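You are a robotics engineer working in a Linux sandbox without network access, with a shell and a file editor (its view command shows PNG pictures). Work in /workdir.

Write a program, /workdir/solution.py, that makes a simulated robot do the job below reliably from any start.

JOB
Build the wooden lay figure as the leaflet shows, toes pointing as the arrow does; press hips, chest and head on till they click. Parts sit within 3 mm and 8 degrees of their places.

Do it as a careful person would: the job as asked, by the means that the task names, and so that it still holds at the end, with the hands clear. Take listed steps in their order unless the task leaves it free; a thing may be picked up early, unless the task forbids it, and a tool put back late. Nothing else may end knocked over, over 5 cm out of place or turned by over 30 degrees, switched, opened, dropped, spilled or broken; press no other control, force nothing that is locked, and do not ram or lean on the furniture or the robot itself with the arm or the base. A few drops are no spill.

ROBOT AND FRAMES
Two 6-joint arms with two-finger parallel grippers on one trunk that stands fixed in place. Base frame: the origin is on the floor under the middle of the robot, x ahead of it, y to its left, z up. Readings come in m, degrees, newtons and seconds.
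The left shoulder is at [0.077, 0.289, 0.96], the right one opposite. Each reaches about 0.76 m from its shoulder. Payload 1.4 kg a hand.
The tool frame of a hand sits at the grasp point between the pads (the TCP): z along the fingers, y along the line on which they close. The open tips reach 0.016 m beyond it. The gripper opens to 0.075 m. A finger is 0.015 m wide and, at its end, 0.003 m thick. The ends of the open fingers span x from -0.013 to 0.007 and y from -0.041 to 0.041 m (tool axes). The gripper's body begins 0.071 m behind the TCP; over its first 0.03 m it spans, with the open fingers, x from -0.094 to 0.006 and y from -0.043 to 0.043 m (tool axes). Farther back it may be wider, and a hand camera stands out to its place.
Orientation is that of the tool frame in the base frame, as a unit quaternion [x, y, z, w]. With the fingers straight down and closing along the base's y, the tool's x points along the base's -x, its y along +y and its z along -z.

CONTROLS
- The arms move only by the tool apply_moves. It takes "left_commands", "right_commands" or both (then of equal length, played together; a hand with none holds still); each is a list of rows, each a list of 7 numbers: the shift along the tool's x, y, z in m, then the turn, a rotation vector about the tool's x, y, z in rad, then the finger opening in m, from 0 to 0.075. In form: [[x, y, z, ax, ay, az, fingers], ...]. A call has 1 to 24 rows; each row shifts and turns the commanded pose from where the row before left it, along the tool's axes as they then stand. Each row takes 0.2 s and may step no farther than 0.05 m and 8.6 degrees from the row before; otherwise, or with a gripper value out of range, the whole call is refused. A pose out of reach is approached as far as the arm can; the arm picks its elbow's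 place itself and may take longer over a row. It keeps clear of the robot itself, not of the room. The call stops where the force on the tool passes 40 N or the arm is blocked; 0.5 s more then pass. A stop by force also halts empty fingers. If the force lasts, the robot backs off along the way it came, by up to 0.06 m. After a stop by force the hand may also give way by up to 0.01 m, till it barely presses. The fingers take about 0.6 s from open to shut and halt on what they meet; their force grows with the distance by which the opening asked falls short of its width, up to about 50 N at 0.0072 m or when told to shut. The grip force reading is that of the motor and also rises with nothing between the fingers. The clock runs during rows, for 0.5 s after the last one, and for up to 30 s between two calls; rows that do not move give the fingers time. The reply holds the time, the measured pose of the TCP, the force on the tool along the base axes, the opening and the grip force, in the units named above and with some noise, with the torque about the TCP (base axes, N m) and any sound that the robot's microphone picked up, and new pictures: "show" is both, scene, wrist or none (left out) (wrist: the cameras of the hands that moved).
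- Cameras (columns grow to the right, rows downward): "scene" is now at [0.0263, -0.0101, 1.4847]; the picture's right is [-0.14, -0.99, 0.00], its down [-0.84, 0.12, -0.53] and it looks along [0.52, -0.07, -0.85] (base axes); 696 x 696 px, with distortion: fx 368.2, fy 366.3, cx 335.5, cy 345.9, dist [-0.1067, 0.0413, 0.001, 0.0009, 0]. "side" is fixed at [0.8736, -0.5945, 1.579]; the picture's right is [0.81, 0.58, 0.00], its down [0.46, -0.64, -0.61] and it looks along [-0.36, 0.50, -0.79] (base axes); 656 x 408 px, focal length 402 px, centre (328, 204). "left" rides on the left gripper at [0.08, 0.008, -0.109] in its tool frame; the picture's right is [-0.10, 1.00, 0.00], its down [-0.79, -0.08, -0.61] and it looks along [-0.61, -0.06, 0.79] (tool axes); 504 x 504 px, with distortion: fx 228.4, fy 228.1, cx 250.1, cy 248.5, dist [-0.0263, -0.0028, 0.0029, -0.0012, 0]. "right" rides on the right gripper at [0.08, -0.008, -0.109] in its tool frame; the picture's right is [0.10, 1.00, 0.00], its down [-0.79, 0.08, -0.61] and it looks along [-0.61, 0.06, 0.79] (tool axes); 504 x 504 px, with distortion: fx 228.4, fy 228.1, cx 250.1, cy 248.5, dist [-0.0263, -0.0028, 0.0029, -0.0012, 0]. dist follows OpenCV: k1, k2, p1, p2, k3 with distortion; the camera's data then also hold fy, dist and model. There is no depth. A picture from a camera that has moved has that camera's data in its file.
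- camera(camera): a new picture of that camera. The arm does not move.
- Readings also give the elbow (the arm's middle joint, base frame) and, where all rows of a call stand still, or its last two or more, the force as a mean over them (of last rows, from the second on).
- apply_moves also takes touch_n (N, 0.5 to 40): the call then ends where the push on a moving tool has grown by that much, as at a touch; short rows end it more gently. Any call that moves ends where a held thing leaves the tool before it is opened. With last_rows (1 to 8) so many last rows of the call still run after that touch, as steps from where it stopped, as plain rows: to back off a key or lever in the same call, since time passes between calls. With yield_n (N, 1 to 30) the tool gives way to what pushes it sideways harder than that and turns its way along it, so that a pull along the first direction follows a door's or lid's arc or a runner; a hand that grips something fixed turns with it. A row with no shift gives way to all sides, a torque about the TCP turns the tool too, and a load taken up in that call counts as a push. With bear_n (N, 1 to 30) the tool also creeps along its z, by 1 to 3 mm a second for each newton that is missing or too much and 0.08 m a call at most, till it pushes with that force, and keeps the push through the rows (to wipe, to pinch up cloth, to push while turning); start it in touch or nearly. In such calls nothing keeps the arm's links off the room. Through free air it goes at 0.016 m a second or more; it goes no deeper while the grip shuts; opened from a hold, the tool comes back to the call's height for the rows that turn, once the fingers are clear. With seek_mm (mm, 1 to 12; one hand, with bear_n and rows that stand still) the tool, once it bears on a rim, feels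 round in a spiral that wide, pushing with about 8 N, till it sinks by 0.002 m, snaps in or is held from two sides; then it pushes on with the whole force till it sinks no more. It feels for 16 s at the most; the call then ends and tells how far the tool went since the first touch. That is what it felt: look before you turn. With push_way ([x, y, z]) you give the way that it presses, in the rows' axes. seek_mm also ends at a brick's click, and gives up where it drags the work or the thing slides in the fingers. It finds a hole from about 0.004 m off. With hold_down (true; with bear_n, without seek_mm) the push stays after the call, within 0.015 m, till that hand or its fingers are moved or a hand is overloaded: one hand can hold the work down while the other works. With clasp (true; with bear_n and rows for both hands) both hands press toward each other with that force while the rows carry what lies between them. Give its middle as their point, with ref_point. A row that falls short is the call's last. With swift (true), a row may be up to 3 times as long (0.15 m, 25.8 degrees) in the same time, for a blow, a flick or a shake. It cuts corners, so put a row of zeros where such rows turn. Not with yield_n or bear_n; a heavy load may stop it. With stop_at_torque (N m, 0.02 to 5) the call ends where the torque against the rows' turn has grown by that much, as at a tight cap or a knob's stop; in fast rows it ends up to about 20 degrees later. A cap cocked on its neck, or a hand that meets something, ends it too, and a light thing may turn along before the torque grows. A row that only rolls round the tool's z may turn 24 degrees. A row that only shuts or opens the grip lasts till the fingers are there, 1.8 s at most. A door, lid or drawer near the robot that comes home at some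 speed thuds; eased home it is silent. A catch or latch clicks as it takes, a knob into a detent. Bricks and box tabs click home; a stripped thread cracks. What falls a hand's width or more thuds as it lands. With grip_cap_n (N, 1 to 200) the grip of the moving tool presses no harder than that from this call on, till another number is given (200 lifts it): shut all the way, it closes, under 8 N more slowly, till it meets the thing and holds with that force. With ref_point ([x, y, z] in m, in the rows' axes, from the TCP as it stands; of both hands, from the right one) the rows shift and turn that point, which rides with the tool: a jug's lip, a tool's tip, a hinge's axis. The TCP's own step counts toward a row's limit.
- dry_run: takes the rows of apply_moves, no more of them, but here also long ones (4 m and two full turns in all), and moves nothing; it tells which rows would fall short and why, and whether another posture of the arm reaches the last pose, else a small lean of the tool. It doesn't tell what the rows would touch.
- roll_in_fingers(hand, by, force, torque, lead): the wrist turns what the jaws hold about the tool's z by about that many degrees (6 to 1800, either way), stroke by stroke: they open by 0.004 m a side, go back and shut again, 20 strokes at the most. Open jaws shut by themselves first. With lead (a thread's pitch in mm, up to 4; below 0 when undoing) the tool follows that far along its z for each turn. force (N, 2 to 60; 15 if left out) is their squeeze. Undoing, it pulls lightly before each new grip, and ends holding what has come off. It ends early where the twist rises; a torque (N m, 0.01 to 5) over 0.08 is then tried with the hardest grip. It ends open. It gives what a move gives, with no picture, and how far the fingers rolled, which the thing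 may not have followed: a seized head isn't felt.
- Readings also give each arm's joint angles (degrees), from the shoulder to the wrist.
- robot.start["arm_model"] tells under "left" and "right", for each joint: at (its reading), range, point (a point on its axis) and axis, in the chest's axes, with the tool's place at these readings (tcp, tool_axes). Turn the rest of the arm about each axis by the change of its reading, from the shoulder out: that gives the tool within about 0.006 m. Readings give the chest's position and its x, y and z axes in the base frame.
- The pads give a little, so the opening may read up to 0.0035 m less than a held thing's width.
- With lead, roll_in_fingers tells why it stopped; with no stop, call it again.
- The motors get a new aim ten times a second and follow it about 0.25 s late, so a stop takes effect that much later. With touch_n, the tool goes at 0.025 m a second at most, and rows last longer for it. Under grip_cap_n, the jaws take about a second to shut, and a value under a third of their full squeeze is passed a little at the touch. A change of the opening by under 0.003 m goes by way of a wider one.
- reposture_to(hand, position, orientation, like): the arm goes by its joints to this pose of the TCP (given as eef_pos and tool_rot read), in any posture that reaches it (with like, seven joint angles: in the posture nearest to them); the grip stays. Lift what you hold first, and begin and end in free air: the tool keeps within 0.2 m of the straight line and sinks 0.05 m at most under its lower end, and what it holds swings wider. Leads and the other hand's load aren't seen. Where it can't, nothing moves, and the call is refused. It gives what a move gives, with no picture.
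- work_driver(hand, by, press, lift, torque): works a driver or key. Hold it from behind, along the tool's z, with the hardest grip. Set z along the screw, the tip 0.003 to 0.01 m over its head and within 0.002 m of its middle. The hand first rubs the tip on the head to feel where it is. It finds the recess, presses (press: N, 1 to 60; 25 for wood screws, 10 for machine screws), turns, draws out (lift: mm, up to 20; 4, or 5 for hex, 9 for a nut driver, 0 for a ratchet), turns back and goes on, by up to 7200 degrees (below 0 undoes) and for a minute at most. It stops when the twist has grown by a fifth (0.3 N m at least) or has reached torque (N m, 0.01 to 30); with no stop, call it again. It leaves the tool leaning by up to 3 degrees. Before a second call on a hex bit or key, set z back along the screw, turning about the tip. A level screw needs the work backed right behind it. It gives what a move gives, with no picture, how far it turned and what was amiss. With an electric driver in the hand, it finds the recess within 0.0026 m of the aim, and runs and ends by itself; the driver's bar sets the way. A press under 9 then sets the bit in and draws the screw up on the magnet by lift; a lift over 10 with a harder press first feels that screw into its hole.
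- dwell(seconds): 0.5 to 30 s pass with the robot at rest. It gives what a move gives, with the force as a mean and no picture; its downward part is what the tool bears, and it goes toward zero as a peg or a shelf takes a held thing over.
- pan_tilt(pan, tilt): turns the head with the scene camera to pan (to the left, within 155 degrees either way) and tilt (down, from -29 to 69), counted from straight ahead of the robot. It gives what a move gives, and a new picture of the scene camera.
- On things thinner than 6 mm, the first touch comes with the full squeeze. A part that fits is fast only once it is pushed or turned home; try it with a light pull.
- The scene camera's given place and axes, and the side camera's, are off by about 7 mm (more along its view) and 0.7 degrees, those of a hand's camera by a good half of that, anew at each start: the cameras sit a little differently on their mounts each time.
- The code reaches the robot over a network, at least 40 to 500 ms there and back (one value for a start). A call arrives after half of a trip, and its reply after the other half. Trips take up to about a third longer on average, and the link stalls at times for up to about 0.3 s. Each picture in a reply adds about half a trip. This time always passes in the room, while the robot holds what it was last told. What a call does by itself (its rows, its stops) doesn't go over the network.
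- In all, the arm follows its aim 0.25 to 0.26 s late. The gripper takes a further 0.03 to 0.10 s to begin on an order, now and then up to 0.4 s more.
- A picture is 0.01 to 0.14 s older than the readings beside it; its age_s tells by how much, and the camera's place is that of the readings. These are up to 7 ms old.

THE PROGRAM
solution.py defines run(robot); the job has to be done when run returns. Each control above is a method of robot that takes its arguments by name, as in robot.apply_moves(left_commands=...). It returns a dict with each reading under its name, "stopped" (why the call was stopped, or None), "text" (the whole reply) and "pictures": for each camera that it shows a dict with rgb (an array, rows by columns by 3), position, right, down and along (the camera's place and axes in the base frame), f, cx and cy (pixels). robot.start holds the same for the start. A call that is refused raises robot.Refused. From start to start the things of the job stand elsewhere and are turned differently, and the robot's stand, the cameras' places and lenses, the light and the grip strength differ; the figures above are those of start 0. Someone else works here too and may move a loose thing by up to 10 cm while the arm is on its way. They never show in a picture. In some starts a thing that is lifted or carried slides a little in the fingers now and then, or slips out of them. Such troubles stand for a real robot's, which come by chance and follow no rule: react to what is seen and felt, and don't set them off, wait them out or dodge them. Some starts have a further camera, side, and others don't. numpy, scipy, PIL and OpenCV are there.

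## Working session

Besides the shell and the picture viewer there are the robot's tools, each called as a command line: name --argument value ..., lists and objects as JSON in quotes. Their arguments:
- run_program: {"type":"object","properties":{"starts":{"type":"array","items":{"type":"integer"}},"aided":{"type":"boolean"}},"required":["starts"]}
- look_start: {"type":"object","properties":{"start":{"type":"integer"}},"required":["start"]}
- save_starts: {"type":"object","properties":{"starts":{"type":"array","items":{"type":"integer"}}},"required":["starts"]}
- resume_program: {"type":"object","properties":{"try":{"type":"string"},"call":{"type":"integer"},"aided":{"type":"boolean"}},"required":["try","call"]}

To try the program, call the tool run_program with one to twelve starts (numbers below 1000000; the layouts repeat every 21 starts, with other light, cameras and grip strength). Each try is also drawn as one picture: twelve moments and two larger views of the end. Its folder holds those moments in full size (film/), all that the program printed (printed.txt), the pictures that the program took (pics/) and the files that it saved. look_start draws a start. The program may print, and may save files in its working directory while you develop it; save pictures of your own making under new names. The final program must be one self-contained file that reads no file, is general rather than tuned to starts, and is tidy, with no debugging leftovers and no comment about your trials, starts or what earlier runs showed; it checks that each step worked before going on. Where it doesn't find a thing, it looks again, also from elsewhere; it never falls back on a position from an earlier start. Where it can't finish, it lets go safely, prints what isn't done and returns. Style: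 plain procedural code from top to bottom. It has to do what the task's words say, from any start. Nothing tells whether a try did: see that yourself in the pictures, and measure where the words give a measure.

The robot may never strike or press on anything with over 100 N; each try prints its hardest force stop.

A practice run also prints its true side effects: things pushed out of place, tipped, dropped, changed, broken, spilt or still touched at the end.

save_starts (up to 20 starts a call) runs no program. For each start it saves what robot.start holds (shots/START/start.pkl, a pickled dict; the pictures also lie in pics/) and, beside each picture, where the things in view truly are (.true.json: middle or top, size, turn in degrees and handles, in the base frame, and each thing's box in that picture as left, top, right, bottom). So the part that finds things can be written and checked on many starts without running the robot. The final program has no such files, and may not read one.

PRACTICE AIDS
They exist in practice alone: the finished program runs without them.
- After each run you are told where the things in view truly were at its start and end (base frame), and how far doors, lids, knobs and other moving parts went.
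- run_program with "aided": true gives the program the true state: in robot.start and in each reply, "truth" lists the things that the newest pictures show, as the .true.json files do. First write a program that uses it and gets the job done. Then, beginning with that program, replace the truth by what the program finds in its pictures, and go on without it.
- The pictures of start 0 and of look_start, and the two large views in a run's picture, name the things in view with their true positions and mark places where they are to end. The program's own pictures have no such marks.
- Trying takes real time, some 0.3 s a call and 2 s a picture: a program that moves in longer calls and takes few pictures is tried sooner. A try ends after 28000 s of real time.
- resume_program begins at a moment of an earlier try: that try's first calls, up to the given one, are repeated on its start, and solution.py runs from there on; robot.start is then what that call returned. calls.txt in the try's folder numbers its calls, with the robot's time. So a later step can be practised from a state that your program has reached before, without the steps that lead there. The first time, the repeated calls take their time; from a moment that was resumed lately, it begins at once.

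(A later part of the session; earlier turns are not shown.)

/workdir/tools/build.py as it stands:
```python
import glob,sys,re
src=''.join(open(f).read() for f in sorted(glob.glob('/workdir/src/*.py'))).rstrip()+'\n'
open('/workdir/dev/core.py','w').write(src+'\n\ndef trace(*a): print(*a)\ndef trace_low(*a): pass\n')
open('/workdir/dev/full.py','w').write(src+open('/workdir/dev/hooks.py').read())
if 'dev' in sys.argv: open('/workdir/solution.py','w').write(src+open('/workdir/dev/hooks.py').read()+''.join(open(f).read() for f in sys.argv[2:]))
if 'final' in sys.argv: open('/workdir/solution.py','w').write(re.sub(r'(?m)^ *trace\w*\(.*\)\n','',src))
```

```bash
cd /workdir; cat > tools/names.py <<'EOF'
"""Duplicate top-level names, unused names, undefined names in the built program."""
import ast, sys, builtins, glob, collections
src = ''.join(open(f).read() for f in sorted(glob.glob('/workdir/src/*.py')))
tree = ast.parse(src)
defs = collections.defaultdict(list)
for n in tree.body:
    if isinstance(n, (ast.FunctionDef, ast.ClassDef)): defs[n.name].append(n.lineno)
    elif isinstance(n, ast.Assign):
        for t in n.targets:
            for x in ast.walk(t):
                if isinstance(x, ast.Name) and isinstance(x.ctx, ast.Store): defs[x.id].append(n.lineno)
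    elif isinstance(n, (ast.Import, ast.ImportFrom)):
        for a in n.names: defs[(a.asname or a.name).split('.')[0]].append(n.lineno)
print('duplicates', {k: v for k, v in defs.items() if len(v) > 1})
used = collections.Counter(x.id for x in ast.walk(tree) if isinstance(x, ast.Name) and isinstance(x.ctx, ast.Load))
print('unused', [k for k in defs if not used[k]])
import symtable
def walk(t, path):
    for s in t.get_symbols():
        n = s.get_name()
        if s.is_global() and s.is_referenced() and n not in defs and not hasattr(builtins, n) and not n.startswith('trace'):
            print('undefined', n, 'in', path)
        if t.get_type() == 'function' and s.is_local() and n in defs and not s.is_parameter() and t.get_name() not in ('listcomp','genexpr','setcomp','dictcomp'):
            shadows.append((path, n))
        if t.get_type() == 'function' and s.is_parameter() and n in defs: shadows.append((path, n + '(arg)'))
        if t.get_type() == 'function' and s.is_local() and not s.is_referenced() and not s.is_parameter() and n != '_':
            if not any(n in [c_.get_name() for c_ in c.get_symbols()] for c in t.get_children()): print('unused local', n, 'in', path)
    for c in t.get_children(): walk(c, path + '/' + c.get_name())
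shadows = []
walk(symtable.symtable(src, 'x', 'exec'), '')
print('shadows', shadows)
EOF
python tools/names.py; grep -n "NEARBY" src/*.py
```

```text
duplicates {'NEARBY': [794, 1693]}
unused ['maximum_filter', 'run']
undefined y in 
undefined low in 
undefined high in 
undefined top in 
undefined s in 
undefined w in 
undefined z in 
undefined T in 
undefined h in 
undefined x0 in 
undefined x1 in 
undefined i in 
undefined x in 
undefined a in 
undefined b in 
unused local a in /lathe
unused local F in /place_camera
unused local corners in /fingertips
unused local yaws in /resting_poses
unused local probes in /sights_of
unused local light in /surface_misfit
unused local dark in /surface_misfit
unused local now in /polish
unused local inward in /by_ways
unused local step in /by_ways
unused local reply in /look
unused local freed in /thread_costs
unused local cost in /free_rests
unused local put_costs in /plan_step
unused local hand in /look_closely
unused local sway in /figure_doubts
unused local spheres in /press
shadows [('/age_play', 'travel(arg)'), ('/screened', 'enter'), ('/find_edges', 'outside'), ('/find_edges', 'contrast'), ('/turned_alike', 'shape(arg)'), ('/laid_down', 'shape(arg)'), ('/resting_poses', 'shape(arg)'), ('/cover', 'shape(arg)'), ('/rest_doubt', 'shape(arg)'), ('/surface_misfit', 'shape(arg)'), ('/polish', 'shape(arg)'), ('/by_ways', 'back'), ('/leaflet_steps/step', 'seat(arg)'), ('/leaflet_steps/step', 'press(arg)'), ('/alike', 'shape(arg)'), ('/grips_of', 'shape'), ('/pick_costs', 'grip(arg)'), ('/thread_costs', 'seat'), ('/new_move', 'grip(arg)'), ('/take_costs', 'grip(arg)'), ('/best_move', 'grip'), ('/plan_move', 'grip'), ('/plan_shift', 'grip'), ('/plan_step/put_costs', 'grip(arg)'), ('/set_aside', 'shape')]
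src/57_recognise.py:6:NEARBY = grid(np.arange(-4, 5), np.arange(-4, 5), [0]) * 3 * MM
src/57_recognise.py:100:        scores = np.mean([cover(*sight, SHAPES[kind], poses, NEARBY) for sight in sights[:3]], axis=0)
src/57_recognise.py:101:        options += [(score.max() * (1 + .3 * upright(T)), kind, shift(NEARBY[score.argmax()]) @ T) for T, score in zip(poses, scores)]
src/80_act.py:8:NEARBY = .15
src/80_act.py:96:    move = plan_shift(thing, [rest for rest in free_rests(thing, 6) if norm(rest[:2, 3] - place[:2]) > NEARBY], tight)
src/80_act.py:107:    near = [t for gap, _, t in sorted(gaps) if gap < NEARBY and t.removals < 8]
```

```bash
cd /workdir; sed -i 's/NEARBY/ELBOW_ROOM/' src/80_act.py; sed -i 's/, maximum_filter//; s/maximum_filter, //' src/10_head.py; grep -n "import" src/10_head.py; cat src/80_act.py
```

```text
7:import re
8:from functools import partial
9:from types import SimpleNamespace as Record
11:import cv2
12:import numpy as np
13:from scipy.ndimage import maximum_filter
14:from scipy.sparse.csgraph import dijkstra
15:from scipy.spatial import ConvexHull
16:from scipy.spatial.transform import Rotation


# ---------------------------------------------------------------------------------------------------- handling

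ON_TABLE, IN_FINGERS = spread([.7, .7, 0], [0, 0, .7]), spread([.3, .15, .3], [.4, .8, .4])
WEIGHTS, GRIP_FORCES = {'stand': 5.5}, {'stand': 200, 'hips': 25, 'chest': 25, 'head': 20}
LIGHT_GRIP, SOFT_GRIP = 10, 2
ELBOW_ROOM = .15
PRESS_FORCES = {'hips': 9, 'chest': 9, 'head': 16}
PRESS_SPOTS = {'hips': ((.013, .030), (WIDEST, .004)), 'chest': ((.013, .0533), (.036, .051)), 'head': ((0, .046),)}
HOPS = [(0, 0), (0, 0), (1.8, 0), (-1.8, 0)], [(0, 0), (0, 1.6), (0, -1.6), (3, 0), (-3, 0)]


def on_rod(thing):
    """How much a mounted thing may shift and turn between two looks."""
    return spread([.1, .1, 1], [.2, .2, 2 * (thing.shape.ways > 0)])


def grasp_of(thing):
    """The pose of the tool that holds a thing, in the thing's frame."""
    return inverse(pose(thing)) @ pose(thing.parent)


def grip(thing, move, force, *doubts):
    """Closes the fingers on a thing, looking at it twice on the way."""
    hand = move.hand
    thing.failures.append((hand, pose(thing) @ move.hold))
    travel(hand, solve(hand, back(pose(thing) @ move.hold, move.approach)), move.opening)
    if abs(world.grip[hand] - move.opening) > MM:
        set_fingers(hand, move.opening)
    confirm(look(hand), *doubts)
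    for distance in .025, .012:
        glide(hand, back(pose(thing) @ move.hold, distance), learn=.8, pace=1.3)
    refit(look(hand), *doubts)
    for _ in range(4):
        miss = glide(hand, pose(thing) @ move.hold, learn=.7)
        trace('  miss', miss * 1e3)
        if norm(miss * [.5, 1, .7]) < 1.2 * MM:
            break
    if norm(miss) > .004:
        world.sag[hand] = USUAL_SAG
        raise Setback(f'the fingers do not get to the {thing.kind}')
    set_fingers(hand, move.width + .003)
    set_fingers(hand, 0, grip_cap_n=force)
    if not max(move.width - .006, .0015) < world.opening[hand] < move.width + .004:
        thing.doubted = thing.state == 'loose'
        raise Setback(f'the fingers did not shut on the {thing.kind}')
    miss = shift((inverse(pose(hand)) @ pose(thing) @ move.hold)[:3, 3] * [1, 0, 1])
    anchor(thing, 'held', hand, pose(hand) @ miss @ inverse(move.hold), spread([1, .6, 1], 3), PADS[0])
    thing.move = move


def pick(thing, move):
    hand = move.hand
    go_home(OTHER[hand])
    grip(thing, move, GRIP_FORCES.get(thing.kind, LIGHT_GRIP), (thing, ON_TABLE))
    world.push[hand] = UP * WEIGHTS.get(thing.kind, 0)
    glide(hand, shift(UP * .03) @ pose(hand), pace=1.5)
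    refit(look(hand), (thing, IN_FINGERS))
    thing.failures.pop()


def put_down(thing, rest):
    hand, turns, move = thing.parent, alike(thing.shape), thing.move
    costs = pick_costs(hand, thing, rest, turns @ grasp_of(thing), move)
    if not np.isfinite(costs.min()):
        raise Setback(f'the {thing.kind} is held too awkwardly')
    goal = rest @ turns[costs.argmin()]
    travel(hand, solve(hand, shift(UP * .03) @ goal @ grasp_of(thing)))
    refit(look(hand), (thing, IN_FINGERS))
    glide(hand, shift(UP * .007) @ goal @ grasp_of(thing), learn=.9)
    world.push[hand] = np.zeros(3)
    glide(hand, shift(UP * -.002) @ goal @ grasp_of(thing))
    set_fingers(hand, move.opening)
    set_loose(thing, shift((pose(thing) - goal)[:3, 3] * [1, 1, 0]) @ goal, 2, 4)
    glide(hand, back(pose(hand), move.approach), pace=2)
    confirm(look(hand), (thing, ON_TABLE))


def set_aside(thing):
    """Puts a held thing down on a free spot: upright if the hand can, else lying, else just as it is held."""
    shape, grasp = thing.shape, grasp_of(thing)
    as_held = laid_down(shape, aimed(np.array([-.5, .5]), np.full(2, 25 * DEG)) @ inverse(grasp))
    for orientations in resting_poses(shape, 8), as_held, shift(UP * .012) @ as_held:
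        rests = free_rests(thing, 6, orientations)
        costs = [pick_costs(thing.parent, thing, rest, alike(shape) @ grasp, thing.move).min() + 5 * (not upright(rest))
                 for rest in rests]
        if np.isfinite(min(costs, default=np.inf)):
            return put_down(thing, rests[np.argmin(costs)])
    raise Setback(f'there is no place to put the {thing.kind} down')


def move_aside(thing, place, tight=False):
    """Takes a loose thing to a free spot away from a place. Returns whether there was a way to."""
    thing.removals += 1
    move = plan_shift(thing, [rest for rest in free_rests(thing, 6) if norm(rest[:2, 3] - place[:2]) > ELBOW_ROOM], tight)
    if np.isfinite(move.cost):
        pick(thing, move)
        put_down(thing, move.rest)
    return np.isfinite(move.cost)


def make_room(thing):
    """For a thing that no grip takes to its place: moves it or a neighbour elsewhere, if need be in a tight grip."""
    place = pose(thing)[:3, 3]
    gaps = [(norm(pose(t)[:3, 3] - place), t.at, t) for t in world.things[1:] if t.state == 'loose']
    near = [t for gap, _, t in sorted(gaps) if gap < ELBOW_ROOM and t.removals < 8]
    crowded = any(np.isfinite(pick_costs(hand, thing, pose(thing), grip.holds, grip, near)).any()
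                  for grip in grips_of(thing) for hand in HANDS)
    if not any(move_aside(t, place, tight) for tight in (False, True) for t in near if tight or crowded):
        raise Setback(f'no grip takes the {thing.kind} to its place')


# ---------------------------------------------------------------------------------------------------- threading

def tool_at(thing, step, height):
    """The tool pose that holds the thing this far above its seat."""
    return pose(step) @ shift(0, 0, height) @ thing.turned @ grasp_of(thing)


def mouth(thing, step):
    """Where the mouth of the held thing's bore is, counted from its seat."""
    return (inverse(pose(step)) @ pose(thing) @ inverse(thing.turned))[:3, 3]


def watch(thing, step, way, afresh):
    """Sets the free hand where its camera sees the rod's tip from the side, clear of the other arm's way;
    afresh: from another side than now."""
    hand, watcher = thing.parent, OTHER[thing.parent]
    tip, row = pose(step) @ shift(0, 0, step.length), pose(world.stand)[:3, X]
    F = true_frames(hand, solve(hand, tool_at(thing, step, step.length)))
    across = unit(np.cross(tip[:3, Z], tip[:3, 3] - apply(F[-1], LENS[hand])))
    now = unit(tip[:3, 3] - apply(pose(watcher), LENS[watcher]))

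    def preference(directions, distances):
        in_line, stale = np.exp(-(directions @ np.cross(UP, row) / .3) ** 4), np.exp(-(norm(directions - now) / .35) ** 2)
        return 12 * distances - 6 * abs(directions @ across) + 2 * abs(directions[:, Z] + .3) + 5 * in_line + 5 * afresh * stale
    spheres = np.vstack([room_spheres(), arm_at(hand, way, thing.move.width)])
    screens = [(F[-1], piece) for piece in hand_pieces(hand, thing.move.width)] + [(F[i], piece) for i, piece in ARM_PIECES]
    travel(watcher, viewpoint(watcher, apply(tip, grid([0], [0], [-.011, -.003])), preference, spheres, screens), WIDEST)


def lower(thing, step, height, stride):
    """Leads the thing down its rod to this height, stride by stride. Returns whether it followed."""
    start = mouth(thing, step)[Z]
    for goal in np.linspace(start, height, int((start - height) / stride) + 2)[1:] if start > height + MM else ():
        glide(thing.parent, tool_at(thing, step, goal))
        trace('  lower', np.r_[goal, mouth(thing, step)] * 1e3, world.reply[thing.parent + '_contact_force'])
        if mouth(thing, step)[Z] > goal + max(.003, .3 * stride):
            return False
    return True


def lift_off(thing, step):
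    """Lifts the held thing along its rod till it is clear of the tip."""
    rise = max(step.length + HOVER - mouth(thing, step)[Z], 0)
    glide(thing.parent, shift(pose(step)[:3, Z] * rise) @ pose(thing.parent), pace=.7)
    set_fingers(thing.parent, 0, grip_cap_n=GRIP_FORCES.get(thing.kind, LIGHT_GRIP))


def enter(thing, step, hop):
    """Brings the bore over the rod, or by hop beside where the rod seems to be, and down. Returns whether it went on.
    At the arm rods the grip is soft, so that the part gives way before the hips are levered off."""
    hand, tip = thing.parent, step.length
    thing.turned[:2, 3] += hop[:2]
    confirm(look(*HANDS), (thing, IN_FINGERS), *figure_doubts())
    for height in .017, .009:
        glide(hand, tool_at(thing, step, tip + height), learn=.8)
    if step.parent.kind == 'chest' and step.slides:
        set_fingers(hand, 0, grip_cap_n=SOFT_GRIP)
    confirm(look(*HANDS), (thing, IN_FINGERS), *figure_doubts())
    for _ in range(4):
        glide(hand, tool_at(thing, step, tip + .0035), learn=.6)
        trace('  aim', mouth(thing, step) * 1e3 - [0, 0, tip * 1e3], hop * 1e3)
        if norm(mouth(thing, step)[:2]) < .8 * MM:
            break
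    if norm(mouth(thing, step)[:2]) < .002:
        lower(thing, step, max(tip - .009, .002), .006)
        confirm(look(*HANDS), (thing, IN_FINGERS), *figure_doubts())
        where = mouth(thing, step)
        trace('mouth', where * 1e3 - [0, 0, tip * 1e3])
        if where[Z] < tip - (.0025 if step.press else .004) and norm((where + hop / 2)[:2]) < .0015 + norm(hop) / 2:
            return True
    lift_off(thing, step)
    thing.turned[:2, 3] -= hop[:2]
    return False


def push_on(thing, step):
    """Pushes a tight-fitting part far enough on to stand by itself."""
    for force in 1.5, 3, 4.5:
        if mouth(thing, step)[Z] > .003:
            glide(thing.parent, tool_at(thing, step, mouth(thing, step)[Z] - MM), push=-UP * force)
            trace('  push', force, mouth(thing, step) * 1e3)
    relax(thing.parent)


def snap_seats():
    """The filled seats whose parts have to click."""
    return [step for step in world.steps if step.press and step.thing]


def open_joints():
    """How many of them are not fast, going by the sounds heard."""
    return len(snap_seats()) - world.sounds.count('snap') + world.sounds.count('pop')


def likeliest_open():
    """The seat whose joint needs a press, if any: after a pop the hips, which are the weakest; else the newest."""
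    if open_joints() <= 0:
        for step in snap_seats():
            step.presses = 2
    elif world.sounds.count('pop') > world.pops:
        snap_seats()[0].presses = -1
    world.pops = world.sounds.count('pop')
    return min(snap_seats(), key=lambda step: step.presses) if open_joints() > 0 else None


def figure_doubts():
    """How much the figure may have moved between two looks; a trunk with an open joint can sway."""
    sway = spread([.1, .1, .3], [2, .5, .5]) if open_joints() > 0 else spread(.02, .05)
    return [(world.stand, ON_TABLE)] + [(s.thing, sway) for s in snap_seats()]


def bear_down(hand, touch, most_force, most_depth, sounds):
    """Pushes down from a pose, harder and harder, till there are more sounds. The figure gives way sideways,
    so the tool is steered back over it before the force is raised."""
    force, aside = 0, np.zeros(3)
    for _ in range(2 * most_force + 6):
        depth = max((touch - pose(hand))[Z, 3], 0)
        if len(world.sounds) > sounds or depth > most_depth or force > most_force:
            break
        glide(hand, shift(aside - UP * (depth + MM / 2)) @ touch, push=-UP * force)
        drift = (pose(hand) - touch)[:3, 3] * [1, 1, 0]
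        trace('press', force, (pose(hand) - touch)[:3, 3] * 1e3, aside * 1e3, world.reply[hand + '_contact_force'])
        aside -= .6 * drift
        force += norm(drift) < .0025
    relax(hand)


def press(step):
    """Presses a part down till its joint clicks: with the fingertips astride its pin or neck or, where they
    have no room, with its sides between the fingers, which then also set it upright."""
    kind, spheres, thing = step.kind, room_spheres() - SNUG, step.thing
    azimuth, tilt = grid(np.array(range(0, 360, 15) if kind == 'head' else (90, 270)) * DEG, np.arange(10, 86, 5) * DEG).T
    for opening, top in PRESS_SPOTS[kind]:
        clamps = opening == WIDEST
        tools = shift(UP * top) @ aimed(azimuth, tilt) @ shift(-FINGERTIP[0] * [1, 0, 1 - clamps / 2])
        stations = [back(pose(thing) @ shift(UP * .004) @ tools, z) for z in (0, .02, .04)]
        costs = np.array([worst_costs(h, stations, opening, spheres) + 6 * tilt ** 2 + shunned(thing, h, tools)
                          + 3 * norm((pose(h) - stations[2])[:, :3, 3]) for h in HANDS])
        if np.isfinite(costs.min()):
            break
    else:
        raise Setback(f'no hand can press on the {kind}')
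    i, k = np.unravel_index(costs.argmin(), costs.shape)
    hand, tool = HANDS[i], tools[k]
    trace('press with', hand, np.array([opening, azimuth[k] / DEG, tilt[k] / DEG, costs.min()]))
    step.presses += 1
    go_home(OTHER[hand])
    travel(hand, solve(hand, stations[2][k]), opening)
    set_fingers(hand, opening)
    for distance in .015, 0:
        confirm(look(hand), *figure_doubts())
        glide(hand, back(pose(thing) @ shift(UP * .004) @ tool, distance), learn=.8)
    sounds, height, touch = len(world.sounds), max(seat_error(step)[0], 0), pose(thing) @ tool
    if clamps:
        touch = pose(step) @ shift(UP * height) @ inverse(pose(thing)) @ pose(hand)
        set_fingers(hand, 0, grip_cap_n=15)
    bear_down(hand, touch, PRESS_FORCES[kind], .005 + height, sounds)
    set_fingers(hand, opening) if clamps else glide(hand, shift(UP * .005) @ touch)
    glide(hand, back(pose(hand), .04), pace=1.5)
    if 'snap' in world.sounds[sounds:]:
        anchor(thing, 'mounted', step, pose(step), spread(.2, .5))
        step.presses = 2
    else:
        thing.failures.append((hand, touch))
    refit(look(hand), *figure_doubts())


def release(thing, step):
    """Lets go of a thing that is on its rod and draws the hand back."""
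    hand, height = thing.parent, max(mouth(thing, step)[Z], 0) * (thing.kind == 'head')
    set_fingers(hand, thing.move.width + SPARE / 2)
    mount(thing, step, height)
    loosen(world.stand, spread([3, 3, 0], [0, 0, 3]) * (step.parent is world.stand))
    glide(hand, back(pose(hand), .04), pace=1.5)


def seat(thing, step, height):
    """Takes a thing that is on its rod down to this height, lets go and sees whether it sits right."""
    if step.press:
        push_on(thing, step)
    elif not lower(thing, step, height, .008 if step.slides else .025):
        relax(thing.parent)
    release(thing, step)
    views = look(*HANDS)
    step.good = not refit(views, (thing, on_rod(thing)), *figure_doubts()) and support(thing, views)[0] > 14 \
        and sits_right(step) and thing.kind != 'hand'


def seat_error(step):
    """How far a mounted thing sits above its seat, and how far it is turned on it."""
    T = inverse(pose(step)) @ pose(step.thing)
    return T[Z, 3], heading(T[:2, X]) * (step.thing.shape.ways > 0)


def sits_right(step):
    """Once the trunk is on, a part is let be unless it is near the limit, as a new grip may shake the figure apart."""
    height, turned = seat_error(step)
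    trace('seated', step.kind, np.array([height * 1e3, turned / DEG]))
    return step.press or abs(height) < 2.5 * MM and abs(turned) < (6.5 if snap_seats() else 4) * DEG


def thread(thing, step):
    hand, turns = thing.parent, alike(thing.shape)
    costs, drops = thread_costs(hand, thing, step, turns @ grasp_of(thing), thing.move.width)
    if not np.isfinite(costs.min()):
        raise Setback(f'the {thing.kind} is held too awkwardly')
    thing.turned, drop = turns[costs.argmin()], drops[costs.argmin()]
    last = tool_at(thing, step, drop)
    way = solve(hand, np.array([tool_at(thing, step, step.length + HOVER), last, last @ shift(0, 0, -.04)]))
    step.failures.append((hand, last))
    travel(hand, way[0])
    side = unit((thing.turned @ grasp_of(thing))[:3, Y] * [1, 1, 0])
    for hops in HOPS:
        watch(thing, step, way, hops is not HOPS[0])
        thing.step = step
        if any(enter(thing, step, (np.cross(side, UP) * ahead + side * aside) * MM) for ahead, aside in hops):
            seat(thing, step, drop)
            step.failures.pop()
            return
    raise Setback(f'the {thing.kind} did not find its rod')


def inspect(step):
    """Looks closely at a mounted thing, with one camera from the side and one from as far along its rod as may be."""
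    thing, stand, axis = step.thing, world.stand, pose(step)[:3, Z]
    probes, hiders = apply(pose(thing), thing.shape.middle)[None], present_spheres([thing])
    near = 'left' if axis[Y] + probes[0, Y] > 0 else 'right'
    go_home(*HANDS)
    for hand, steep in (near, thing.shape.ways > 0), (OTHER[near], False):
        spheres = np.vstack([room_spheres(), arm_at(OTHER[hand], true_joints(OTHER[hand]), WIDEST)])
        travel(hand, viewpoint(hand, probes, lambda d, r: 25 * r + 5 * abs(np.arccos(-d @ axis) - (0 if steep else 1.3)),
                               spheres, hiders=hiders[hiders[:, 3] > .004]), WIDEST)
    misfits = refit(look(*HANDS), (thing, 2 * on_rod(thing)), (stand, ON_TABLE))
    if misfits:
        thing.doubted = misfits[0] is thing and not step.press
        raise Setback(f'the {misfits[0].kind} is not where it should be')
    step.good = sits_right(step)


def mend(step):
    """Grips a mounted thing once more, to turn it straight or to press it home."""
    thing, moves = step.thing, []
    spheres = np.vstack([room_spheres([thing]), moved(pose(thing), thing.shape.spheres) - SNUG]) - SNUG
    for hand, g in [(hand, g) for g in grips_of(thing) for hand in HANDS]:
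        holds, g.opening = g.holds.reshape(-1, 4, 4), g.width + SPARE * .6
        now = pose(thing) @ holds
        cost = worst_costs(hand, [now, pose(step) @ holds, back(now, APPROACH / 2), back(now, APPROACH)], g.opening, spheres)
        cost += shunned(thing, hand, holds) + np.tile(g.cost, len(g.holds)) + MAKESHIFT_COST * g.makeshift
        moves.append(new_move(cost.min(), hand, g, holds[cost.argmin()]))
    best = cheapest(moves)
    if not np.isfinite(best.cost):
        raise Setback(f'the mounted {thing.kind} cannot be gripped')
    go_home(OTHER[best.hand])
    grip(thing, best, SOFT_GRIP, (thing, on_rod(thing)), (world.stand, ON_TABLE))
    thing.turned, thing.step = np.eye(4), step
    thing.turned = shift(mouth(thing, step) * [1, 1, 0])
    glide(best.hand, tool_at(thing, step, mouth(thing, step)[Z]), pace=.6)
    seat(thing, step, 0)


def withdraw(hand):
    """Takes a hand clear of what it was working on. A part that is well on its rod is left there."""
    thing = held(hand)
    if thing and thing.step:
        step, where = thing.step, mouth(thing, thing.step)
        if norm(where[:2]) < .002 and where[Z] < step.length - min(ENGAGED, step.length / 2):
            release(thing, step)
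        else:
            lift_off(thing, step)
            thing.step = None
    elif not thing:
        if not world.grip[hand]:
            set_fingers(hand, world.opening[hand] + .015)
        q = solve(hand, np.array([pose(hand), back(pose(hand), .04)]))
        now, then = clearance(hand, q, world.opening[hand], room_spheres()) if np.isfinite(strain(hand, q[1])) else (1, 1)
        if now < min(then, TRAVEL_GAP / 2):
            glide(hand, back(pose(hand), .04), pace=1.5)
```

```bash
cd /workdir; cat src/90_run.py src/75_survey.py
```

```text
# ---------------------------------------------------------------------------------------------------- the job

MOST_STALLS = 7


def stand_spot():
    """The best spot for the stand, which may be where it is now, and the parts that are in the way there."""
    parts, here = world.things[1:], pose(world.stand)[:3, 3]
    spots = np.r_[[here], grid(np.arange(.4, .58, .005), np.arange(-.12, .121, .01), [MAT_TOP])]
    gaps = np.array([room_round(spots, moved(pose(t), t.shape.spheres)) - STAND_RADIUS for t in parts])
    movable = np.array([[t.removals < 2] for t in parts])
    cost = norm(spots - STAND_PLACE) + np.where(movable, .01 * (gaps < .02), .1 * np.exp(-gaps / .02)).sum(0)
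    free = on_mat(spots, -.068) & (room_round(spots, room_spheres(world.things)) > .08) & (movable | (gaps > .008)).all(0)
    k = np.r_[cost[0] - .015, np.where(free, cost, np.inf)[1:]].argmin()
    return spots[k], [t for t, gap in zip(parts, gaps[:, k]) if gap < .02 and t.removals < 2]


def place_stand():
    """Sets the stand where both arms reach it well, with one rod toward each of them. Parts in its way go first."""
    spot, in_way = stand_spot()
    while in_way:
        move_aside(in_way[0], spot)
        spot, in_way = stand_spot()
    if norm(spot - pose(world.stand)[:3, 3]) > MM or abs(pose(world.stand)[X, X]) > .25:
        move = plan_shift(world.stand, [shift(spot) @ turn(Z, yaw * DEG) for yaw in (-90, 90)])
        if not np.isfinite(move.cost):
            raise Setback('no grip moves the stand')
        trace('stand to', move.rest[:3, 3], move.cost)
        pick(world.stand, move)
        put_down(world.stand, move.rest)


def add_part(steps):
    """Makes one move toward filling one of these seats."""
    thing, step, move = plan_step(steps)
    if not np.isfinite(move.cost):
        return make_room(thing)
    pick(thing, move)
    if move.rest is None:
        thread(thing, step)
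    else:
        put_down(thing, move.rest)


def build():
    """Goes on with the leaflet from wherever the figure stands. At the end, and again if it has been shaken since,
    the parts that can turn the wrong way are looked at once more."""
    if not any(step.thing for step in world.steps):
        place_stand()
    for _ in range(150):
        empty = [step for step in world.steps if not step.thing]
        unsure = [step for step in world.steps if step.thing and not step.good and step.mends < 3]
        joint = likeliest_open()
        if joint:
            if joint.presses > 5:
                return
            press(joint)
        elif unsure:
            unsure[0].mends += 1
            inspect(unsure[0])
            if not unsure[0].good and unsure[0].mends < 3:
                mend(unsure[0])
        elif empty:
            add_part([step for step in empty if step.kind == empty[0].kind])
        elif world.pops not in world.reviews and len(world.reviews) < 3:
            world.reviews.append(world.pops)
            for step in world.steps:
                if step.kind == 'foot' or step.kind == 'hand' and world.pops:
                    step.good, step.mends = False, 0
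        else:
            return


def clear_away():
    """Puts down what the hands hold and takes them out of the way."""
    for hand in HANDS:
        withdraw(hand)
    go_home(*[hand for hand in HANDS if not held(hand)])
    for hand in HANDS:
        if held(hand):
            set_aside(held(hand))
            go_home(hand)


def set_up(robot):
    world.robot, world.joints, world.opening, world.random = robot, {}, {}, np.random.default_rng(0)
    world.sag, world.sounds, world.pops = {h: USUAL_SAG for h in HANDS}, [], 0
    world.surveyed, world.reviews = False, []
    start_estimate()
    note(robot.start)
    world.aim, world.sent, world.grip, world.push = {}, {}, {h: WIDEST for h in HANDS}, {h: np.zeros(3) for h in HANDS}
    world.tint = {camera: np.ones(3) for camera in MOUNTS}
    world.mount = {h: inverse(read_pose(robot.start, h)) @ camera_pose(robot.start['pictures'][h]) for h in HANDS}
    world.steps = leaflet_steps()
    for hand in HANDS:
        take_command(hand)


def recover(thorough):
    """Frees the hands and finds out where everything is now."""
    if not world.surveyed:
        survey()
    clear_away()
    take_stock(thorough)
    for hand in HANDS:
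        take_command(hand)


def work():
    """Builds the figure, and starts again from what it finds after each setback, as long as it gets on."""
    stalls = 0
    while stalls < MOST_STALLS:
        done = sum(step.thing is not None for step in world.steps)
        try:
            recover(thorough=stalls % 3 == 2)
            return build()
        except (Setback, world.robot.Refused, ValueError) as setback:
            print('Setback:', setback)
            trace('CAUGHT', setback)
            stalls = 0 if sum(step.thing is not None for step in world.steps) > done else stalls + 1


def run(robot):
    set_up(robot)
    work()
    for _ in range(3):
        try:
            clear_away()
            break
        except (Setback, robot.Refused) as setback:
            print('Setback:', setback)
    faults = [f'{s.kind}: may not sit right' if s.thing else f'{s.kind}: not on' for s in world.steps if not s.good]
    faults += ['a joint of the trunk has not clicked'] * (open_joints() > 0)
    print('Not done: ' + '; '.join(faults) if faults else 'The figure is built.')


# ---------------------------------------------------------------------------------------------------- looking round

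SURVEY = {'right': [(-.12, -.36, -35, 55), (.08, -.3, 10, 40), (.05, -.12, 40, 50), (-.14, -.14, -20, 70), (-.1, .05, 20, 45)],
          'left': [(-.12, .36, 35, 55), (-.03, .25, -35, 45), (-.16, .12, 20, 70), (-.03, -.02, -10, 40), (-.14, -.14, -25, 50)]}


def look_down(hand, target, swing, dip, distance):
    """A view of a place on the table from about this side, this steeply and this far; none if the arm has no way."""
    wish = aimed(heading(target - SHOULDER[hand]) + swing * DEG, (90 - dip) * DEG)[:3, Z]
    go_home(OTHER[hand])
    spheres, hiders = np.vstack([room_spheres(), arm_at(OTHER[hand], HOME[OTHER[hand]], WIDEST)]), present_spheres()
    try:
        travel(hand, viewpoint(hand, target[None], lambda d, r: 5 * norm(d - wish) + 12 * abs(r - distance), spheres,
                               hiders=hiders[norm(hiders[:, :2] - target[:2]) > .03] * [1, 1, 1, distance < .2]), WIDEST)
    except NoWay:
        return []
    return look(hand)


def look_round():
    """Views from both hands that cover the mat; they differ a little from time to time."""
    return [view for hand in HANDS for x, y, swing, dip in SURVEY[hand]
            for view in look_down(hand, apply(pose(world.mat), np.array([x, y, 0])), swing + world.random.normal() * 8, dip, .3)]


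def look_closely(place):
    """Two near views of a place on the table."""
    for hand in sorted(HANDS, key=lambda h: -SIDE[h] * place[Y]):
        views = [view for swing, dip in ((25, 70), (-30, 42)) for view in look_down(hand, place, swing * SIDE[hand], dip, .15)]
        if views:
            break
    return views


def fit_in_turn(views, sources, rounds):
    """Fits views that were taken one after the other, with the arms moving in between."""
    for view in views:
        for hand in HANDS:
            age_play(hand, np.ones(6))
        fit_outlines([view], sources, rounds)
    for hand in HANDS:
        age_play(hand, np.full(6, 3))
    for view in views:
        place_camera(view)


def identify(views):
    """Finds the lost things in the views. What leaves doubt is looked at closely and judged once more."""
    seen = []
    for last in False, False, False, True:
        sought = lost()
        if not sought:
            break
        last_places = np.array([pose(t)[:3, 3] for t in sought])
        strays = sorted(recognise(views, sought), key=lambda place: norm(last_places - place).min())[:2 * len(lost())]
        doubted = [t for t in sought if t.state != 'lost' and t.doubted]
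        places = [apply(pose(t), t.shape.middle) for t in doubted] + strays
        places = [place for place in places if all(norm(place - other) > .025 for other in seen)]
        if last or not places:
            break
        for place in sorted(places, key=lambda place: place[Y]):
            views = views + look_closely(place)
            seen.append(place)
        for thing in doubted:
            thing.state = 'lost'
    for thing in present():
        thing.doubted = False


def survey():
    """Finds the mat and the parts, and with them the errors of the arms and cameras."""
    for thing in world.things:
        thing.state = 'lost'
    go_home(*HANDS)
    note(world.robot.pan_tilt(pan=-5, tilt=55))
    scene, = look('scene')
    T, _ = find_mat([scene], on_plane(.6, 0, 0), np.arange(-70, 71, 3) * DEG, .35, .01)
    anchor(world.mat, 'fixed', None, T, spread([15, 15, 0], [0, 0, 2]))
    views = [scene] + look_round()
    balance(views)
    views = [classify(view) for view in views]
    for things, doubt, rounds in ([world.stand], 8, 8), (world.things, 3, 5):
        recognise(views[:len(things)], things)
        for thing in present():
            loosen(thing, spread([doubt, doubt, 0], 0))
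        world.P[:len(ROBOT_DOUBT), :len(ROBOT_DOUBT)] += np.diag((ROBOT_DOUBT / 3) ** 2)
        loosen(world.mat, spread([5, 5, 0], [0, 0, .5]))
        fit_in_turn(views, (fingertips, mat_edges, features), rounds)
        for thing in world.things:
            thing.state = 'lost'
    identify(views)
    world.surveyed = True


def take_stock(thorough):
    """Checks with the scene camera that the loose things are where they should be, and looks for those that are not."""
    go_home(*HANDS)
    scene, = look('scene')
    fit_outlines([scene], (features,))
    unsure = [step for step in world.steps if step.thing and step.thing.doubted]
    for thing in present():
        shown, share = support(thing, [scene])
        trace_low(thing, shown, share)
        if thing.doubted and thing.state != 'held' and thing is not world.stand or thing.state == 'loose' and shown > 7 and share < .3:
            thing.state = 'lost'
    if lost() and not thorough:
        identify([scene])
    if lost() or thorough:
        views = [scene] + look_round()
        for thing in [t for t in present() if thorough and t.state == 'loose' and t is not world.stand]:
            thing.state = 'lost'
        identify(views)
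    for step in unsure:
        if step.thing.state == 'lost':
            step.thing.state, step.thing.doubted = 'mounted', False
        else:
            step.thing, step.mends = None, 0
    if lost():
        raise Setback(f'the {lost()[0].kind} cannot be found')


def contrast(view, piece, pixels):
    """How much more of the piece's wood lies just inside these outline points than just outside."""
    image = view.material[piece.material]
    return sum(sample(image, pixels - d * piece.normals) - sample(image, pixels + d * piece.normals) for d in (1.5, 3)) / 2


def wooden_pieces(views, thing):
    return [(view, f) for view in views for f in features(view) if part_of(f.thing, thing) and f.material in (LIGHT, DARK, SOMBRE)]


def find_turn(views, thing):
    """Turns a mounted thing's estimate about its rod to where its outline best matches the wood in the views."""
    poses, scores = thing.T @ turn(Z, np.arange(0, 360 // thing.shape.ways, 10) * DEG), []
    for thing.T in poses:
        contrasts = np.concatenate([np.zeros(20)] + [contrast(v, f, f.pixels) for v, f in wooden_pieces(views, thing)])
        scores.append(contrasts.mean())
    trace('  turn', np.array(scores))
    thing.T = poses[np.argmax(scores)]


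def hunt(views, thing, sigma):
    """Moves a thing's estimate, by about sigma at most, to where its outline best matches the wood in the views."""
    axes, pivot = pose(thing.parent)[:3, :3], shift(thing.shape.middle)
    for scale in 1, .6, .3, .15:
        steps = world.random.normal(size=(500, 6)) * sigma * scale * np.linspace(0, 1.5, 500)[:, None]
        middle, score = (pose(thing) @ pivot)[:3, 3], -np.square(steps / (sigma + 1e-9)).sum(1) * 20
        for view, f in wooden_pieces(views, thing):
            points = f.points + (steps[:, None, :3] + np.cross(steps[:, None, 3:], (f.points - middle) @ axes)) @ axes.T
            score += contrast(view, f, project(view, points.reshape(-1, 3))[0].reshape(len(steps), -1, 2)).sum(1)
        thing.T = nudged(thing.T @ pivot, steps[score.argmax()]) @ inverse(pivot)


def refit(views, *doubts):
    """Fits the views, allowing each (thing, sigma) to have moved that much or, if need be, much more.
    Returns the things that cannot be fitted; the estimate then stays as it was."""
    def saved():
        return world.x.copy(), world.P.copy(), [thing.T for thing, _ in doubts]

    def restore(state):
        world.x, world.P = state[0].copy(), state[1].copy()
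        for (thing, _), T in zip(doubts, state[2]):
            thing.T = T
        for view in views:
            place_camera(view)

    before, tries, wide = saved(), [], [False] * len(doubts)
    for _ in range(2):
        restore(before)
        for (thing, sigma), search in zip(doubts, wide):
            spins = thing.state == 'mounted' and thing.shape.ways and not thing.parent.press
            if search:
                find_turn(views, thing) if spins else hunt(views, thing, 10 * sigma)
            loosen(thing, sigma * (2 if spins else 5) ** search, apply(thing.T, thing.shape.middle * (not spins)))
        fit_outlines(views)
        shown, shares = np.array([support(thing, views) for thing, _ in doubts]).T
        shares[shown < 8] = 1
        tries.append((shares.sum() - .1 * sum(wide), shares, saved()))
        wide = shares < .8
        if not wide.any():
            break
    _, shares, state = max(tries, key=lambda t: t[0])
    misfits = [thing for (thing, _), share in zip(doubts, shares) if share < .55]
    restore(before if misfits else state)
    return misfits


def confirm(views, *doubts):
    for thing in refit(views, *doubts):
        thing.doubted = thing.state != 'mounted'
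        raise Setback(f'the {thing.kind} is not where it should be')
```

```bash
cd /workdir; sed -i '/^from scipy.ndimage import maximum_filter/d' src/10_head.py; python tools/names.py | head -2; python tools/build.py dev; rm -rf /tmp/src_v8; cp -r src /tmp/src_v8; cat dev/r1.py | head -40
```

```text
duplicates {}
unused ['run']
import sys,time; sys.path.insert(0,'/workdir/dev')
from sv import *
def calib(run):
    st,views=survey_views(run); balance(views); views=[classify(v) for v in views]
    recognise(views[:1],[world.stand])
    loosen(world.things[0], spread([8, 8, 0], 0))
    sources = fingertips, mat_edges, features
    fit_in_turn(views, sources, 8)
    for k in range(2):
        for thing in world.things: thing.state = 'lost'
        places=recognise(views,lost())
        if k==1: break
        world.P[:len(ROBOT_DOUBT), :len(ROBOT_DOUBT)] += np.diag((ROBOT_DOUBT / 3) ** 2)
        loosen(world.mat, spread([5, 5, 0], [0, 0, .5]))
        for thing in present(): loosen(thing, spread([3, 3, 0], 0))
        fit_in_turn(views, sources, 5)
    return st,views,places
lean=lambda T: np.degrees(np.arccos(np.clip(T[2,2],-1,1)))
def report(truth,only=None):
    TT=[(KIND[t['name']],np.array(t['centre']),t) for t in truth]
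    M=[(t,apply(pose(t),t.shape.middle)) for t in present()]
    bad=[]; 
    off=np.median([min([(m-c) for _,m in M],key=lambda d:norm(d[:2]))[:2] for k,c,_ in TT],axis=0)
    for k,c,tr in TT:
        t,m=min(M,key=lambda tm:norm(tm[1][:2]-c[:2]-off)); d=norm(m[:2]-c[:2]-off); T=pose(t)
        yaw=wrap(heading(T[:2,0])-tr['yaw']*DEG,2*np.pi/t.shape.ways)/DEG if t.shape.ways and upright(T) else 0
        if d>.02 or t.kind!=k or abs(lean(T)-tr['tilt'])>25 and not(t.shape.flips and abs(180-lean(T)-tr['tilt'])<25) or abs(yaw)>15: bad.append(f"{k}(tilt {tr['tilt']})@{c[:2]}->"+(f"{t.kind} lean {lean(T):.0f} yaw {yaw:.0f} misfit {t.option.misfit:.2f} {t.doubted}" if d<.02 else 'none'))
    print('  BAD',bad,'LOST',[t.kind for t in lost()])
    print('  ',', '.join(f"{t.kind}{'' if upright(pose(t)) else '~%d'%lean(pose(t))} {t.option.misfit*100:.0f}/{t.rival*100:.0f}" for t in (only if only is not None else [t for t in present() if t.doubted]) if t.state!='lost'))
if __name__=='__main__':
    for run in sys.argv[1:] or RUNS:
        t0=time.time(); st,views,places=calib(run); print(run,len(places),'unexplained',round(time.time()-t0),'s'); report(st['truth'])
        pickle.dump(({k:v for k,v in vars(world).items() if k not in('robot','reply')},views,st['truth']),open(f'/tmp/sv_{run}.pkl','wb'))
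        if run[:3]=='011':
            _,L=pickle.load(open(glob.glob(f'/workdir/runs/{run}/log/0*end.snap')[0],'rb'))
            for k in range(2):
                again=[t for t in present() if t.doubted]; P=[apply(pose(t),t.shape.middle) for t in again]+(places if lost() else [])
                new=[getview(run,n) for name,c,n in L if any(norm(c[:2]-p[:2])<.03 for p in P)]; views=views+new
                for t in again: t.state='lost'
                again=lost(); places=recognise(views,again); print('  close-ups',len(new),len(P)); report(st['truth'],again)
```

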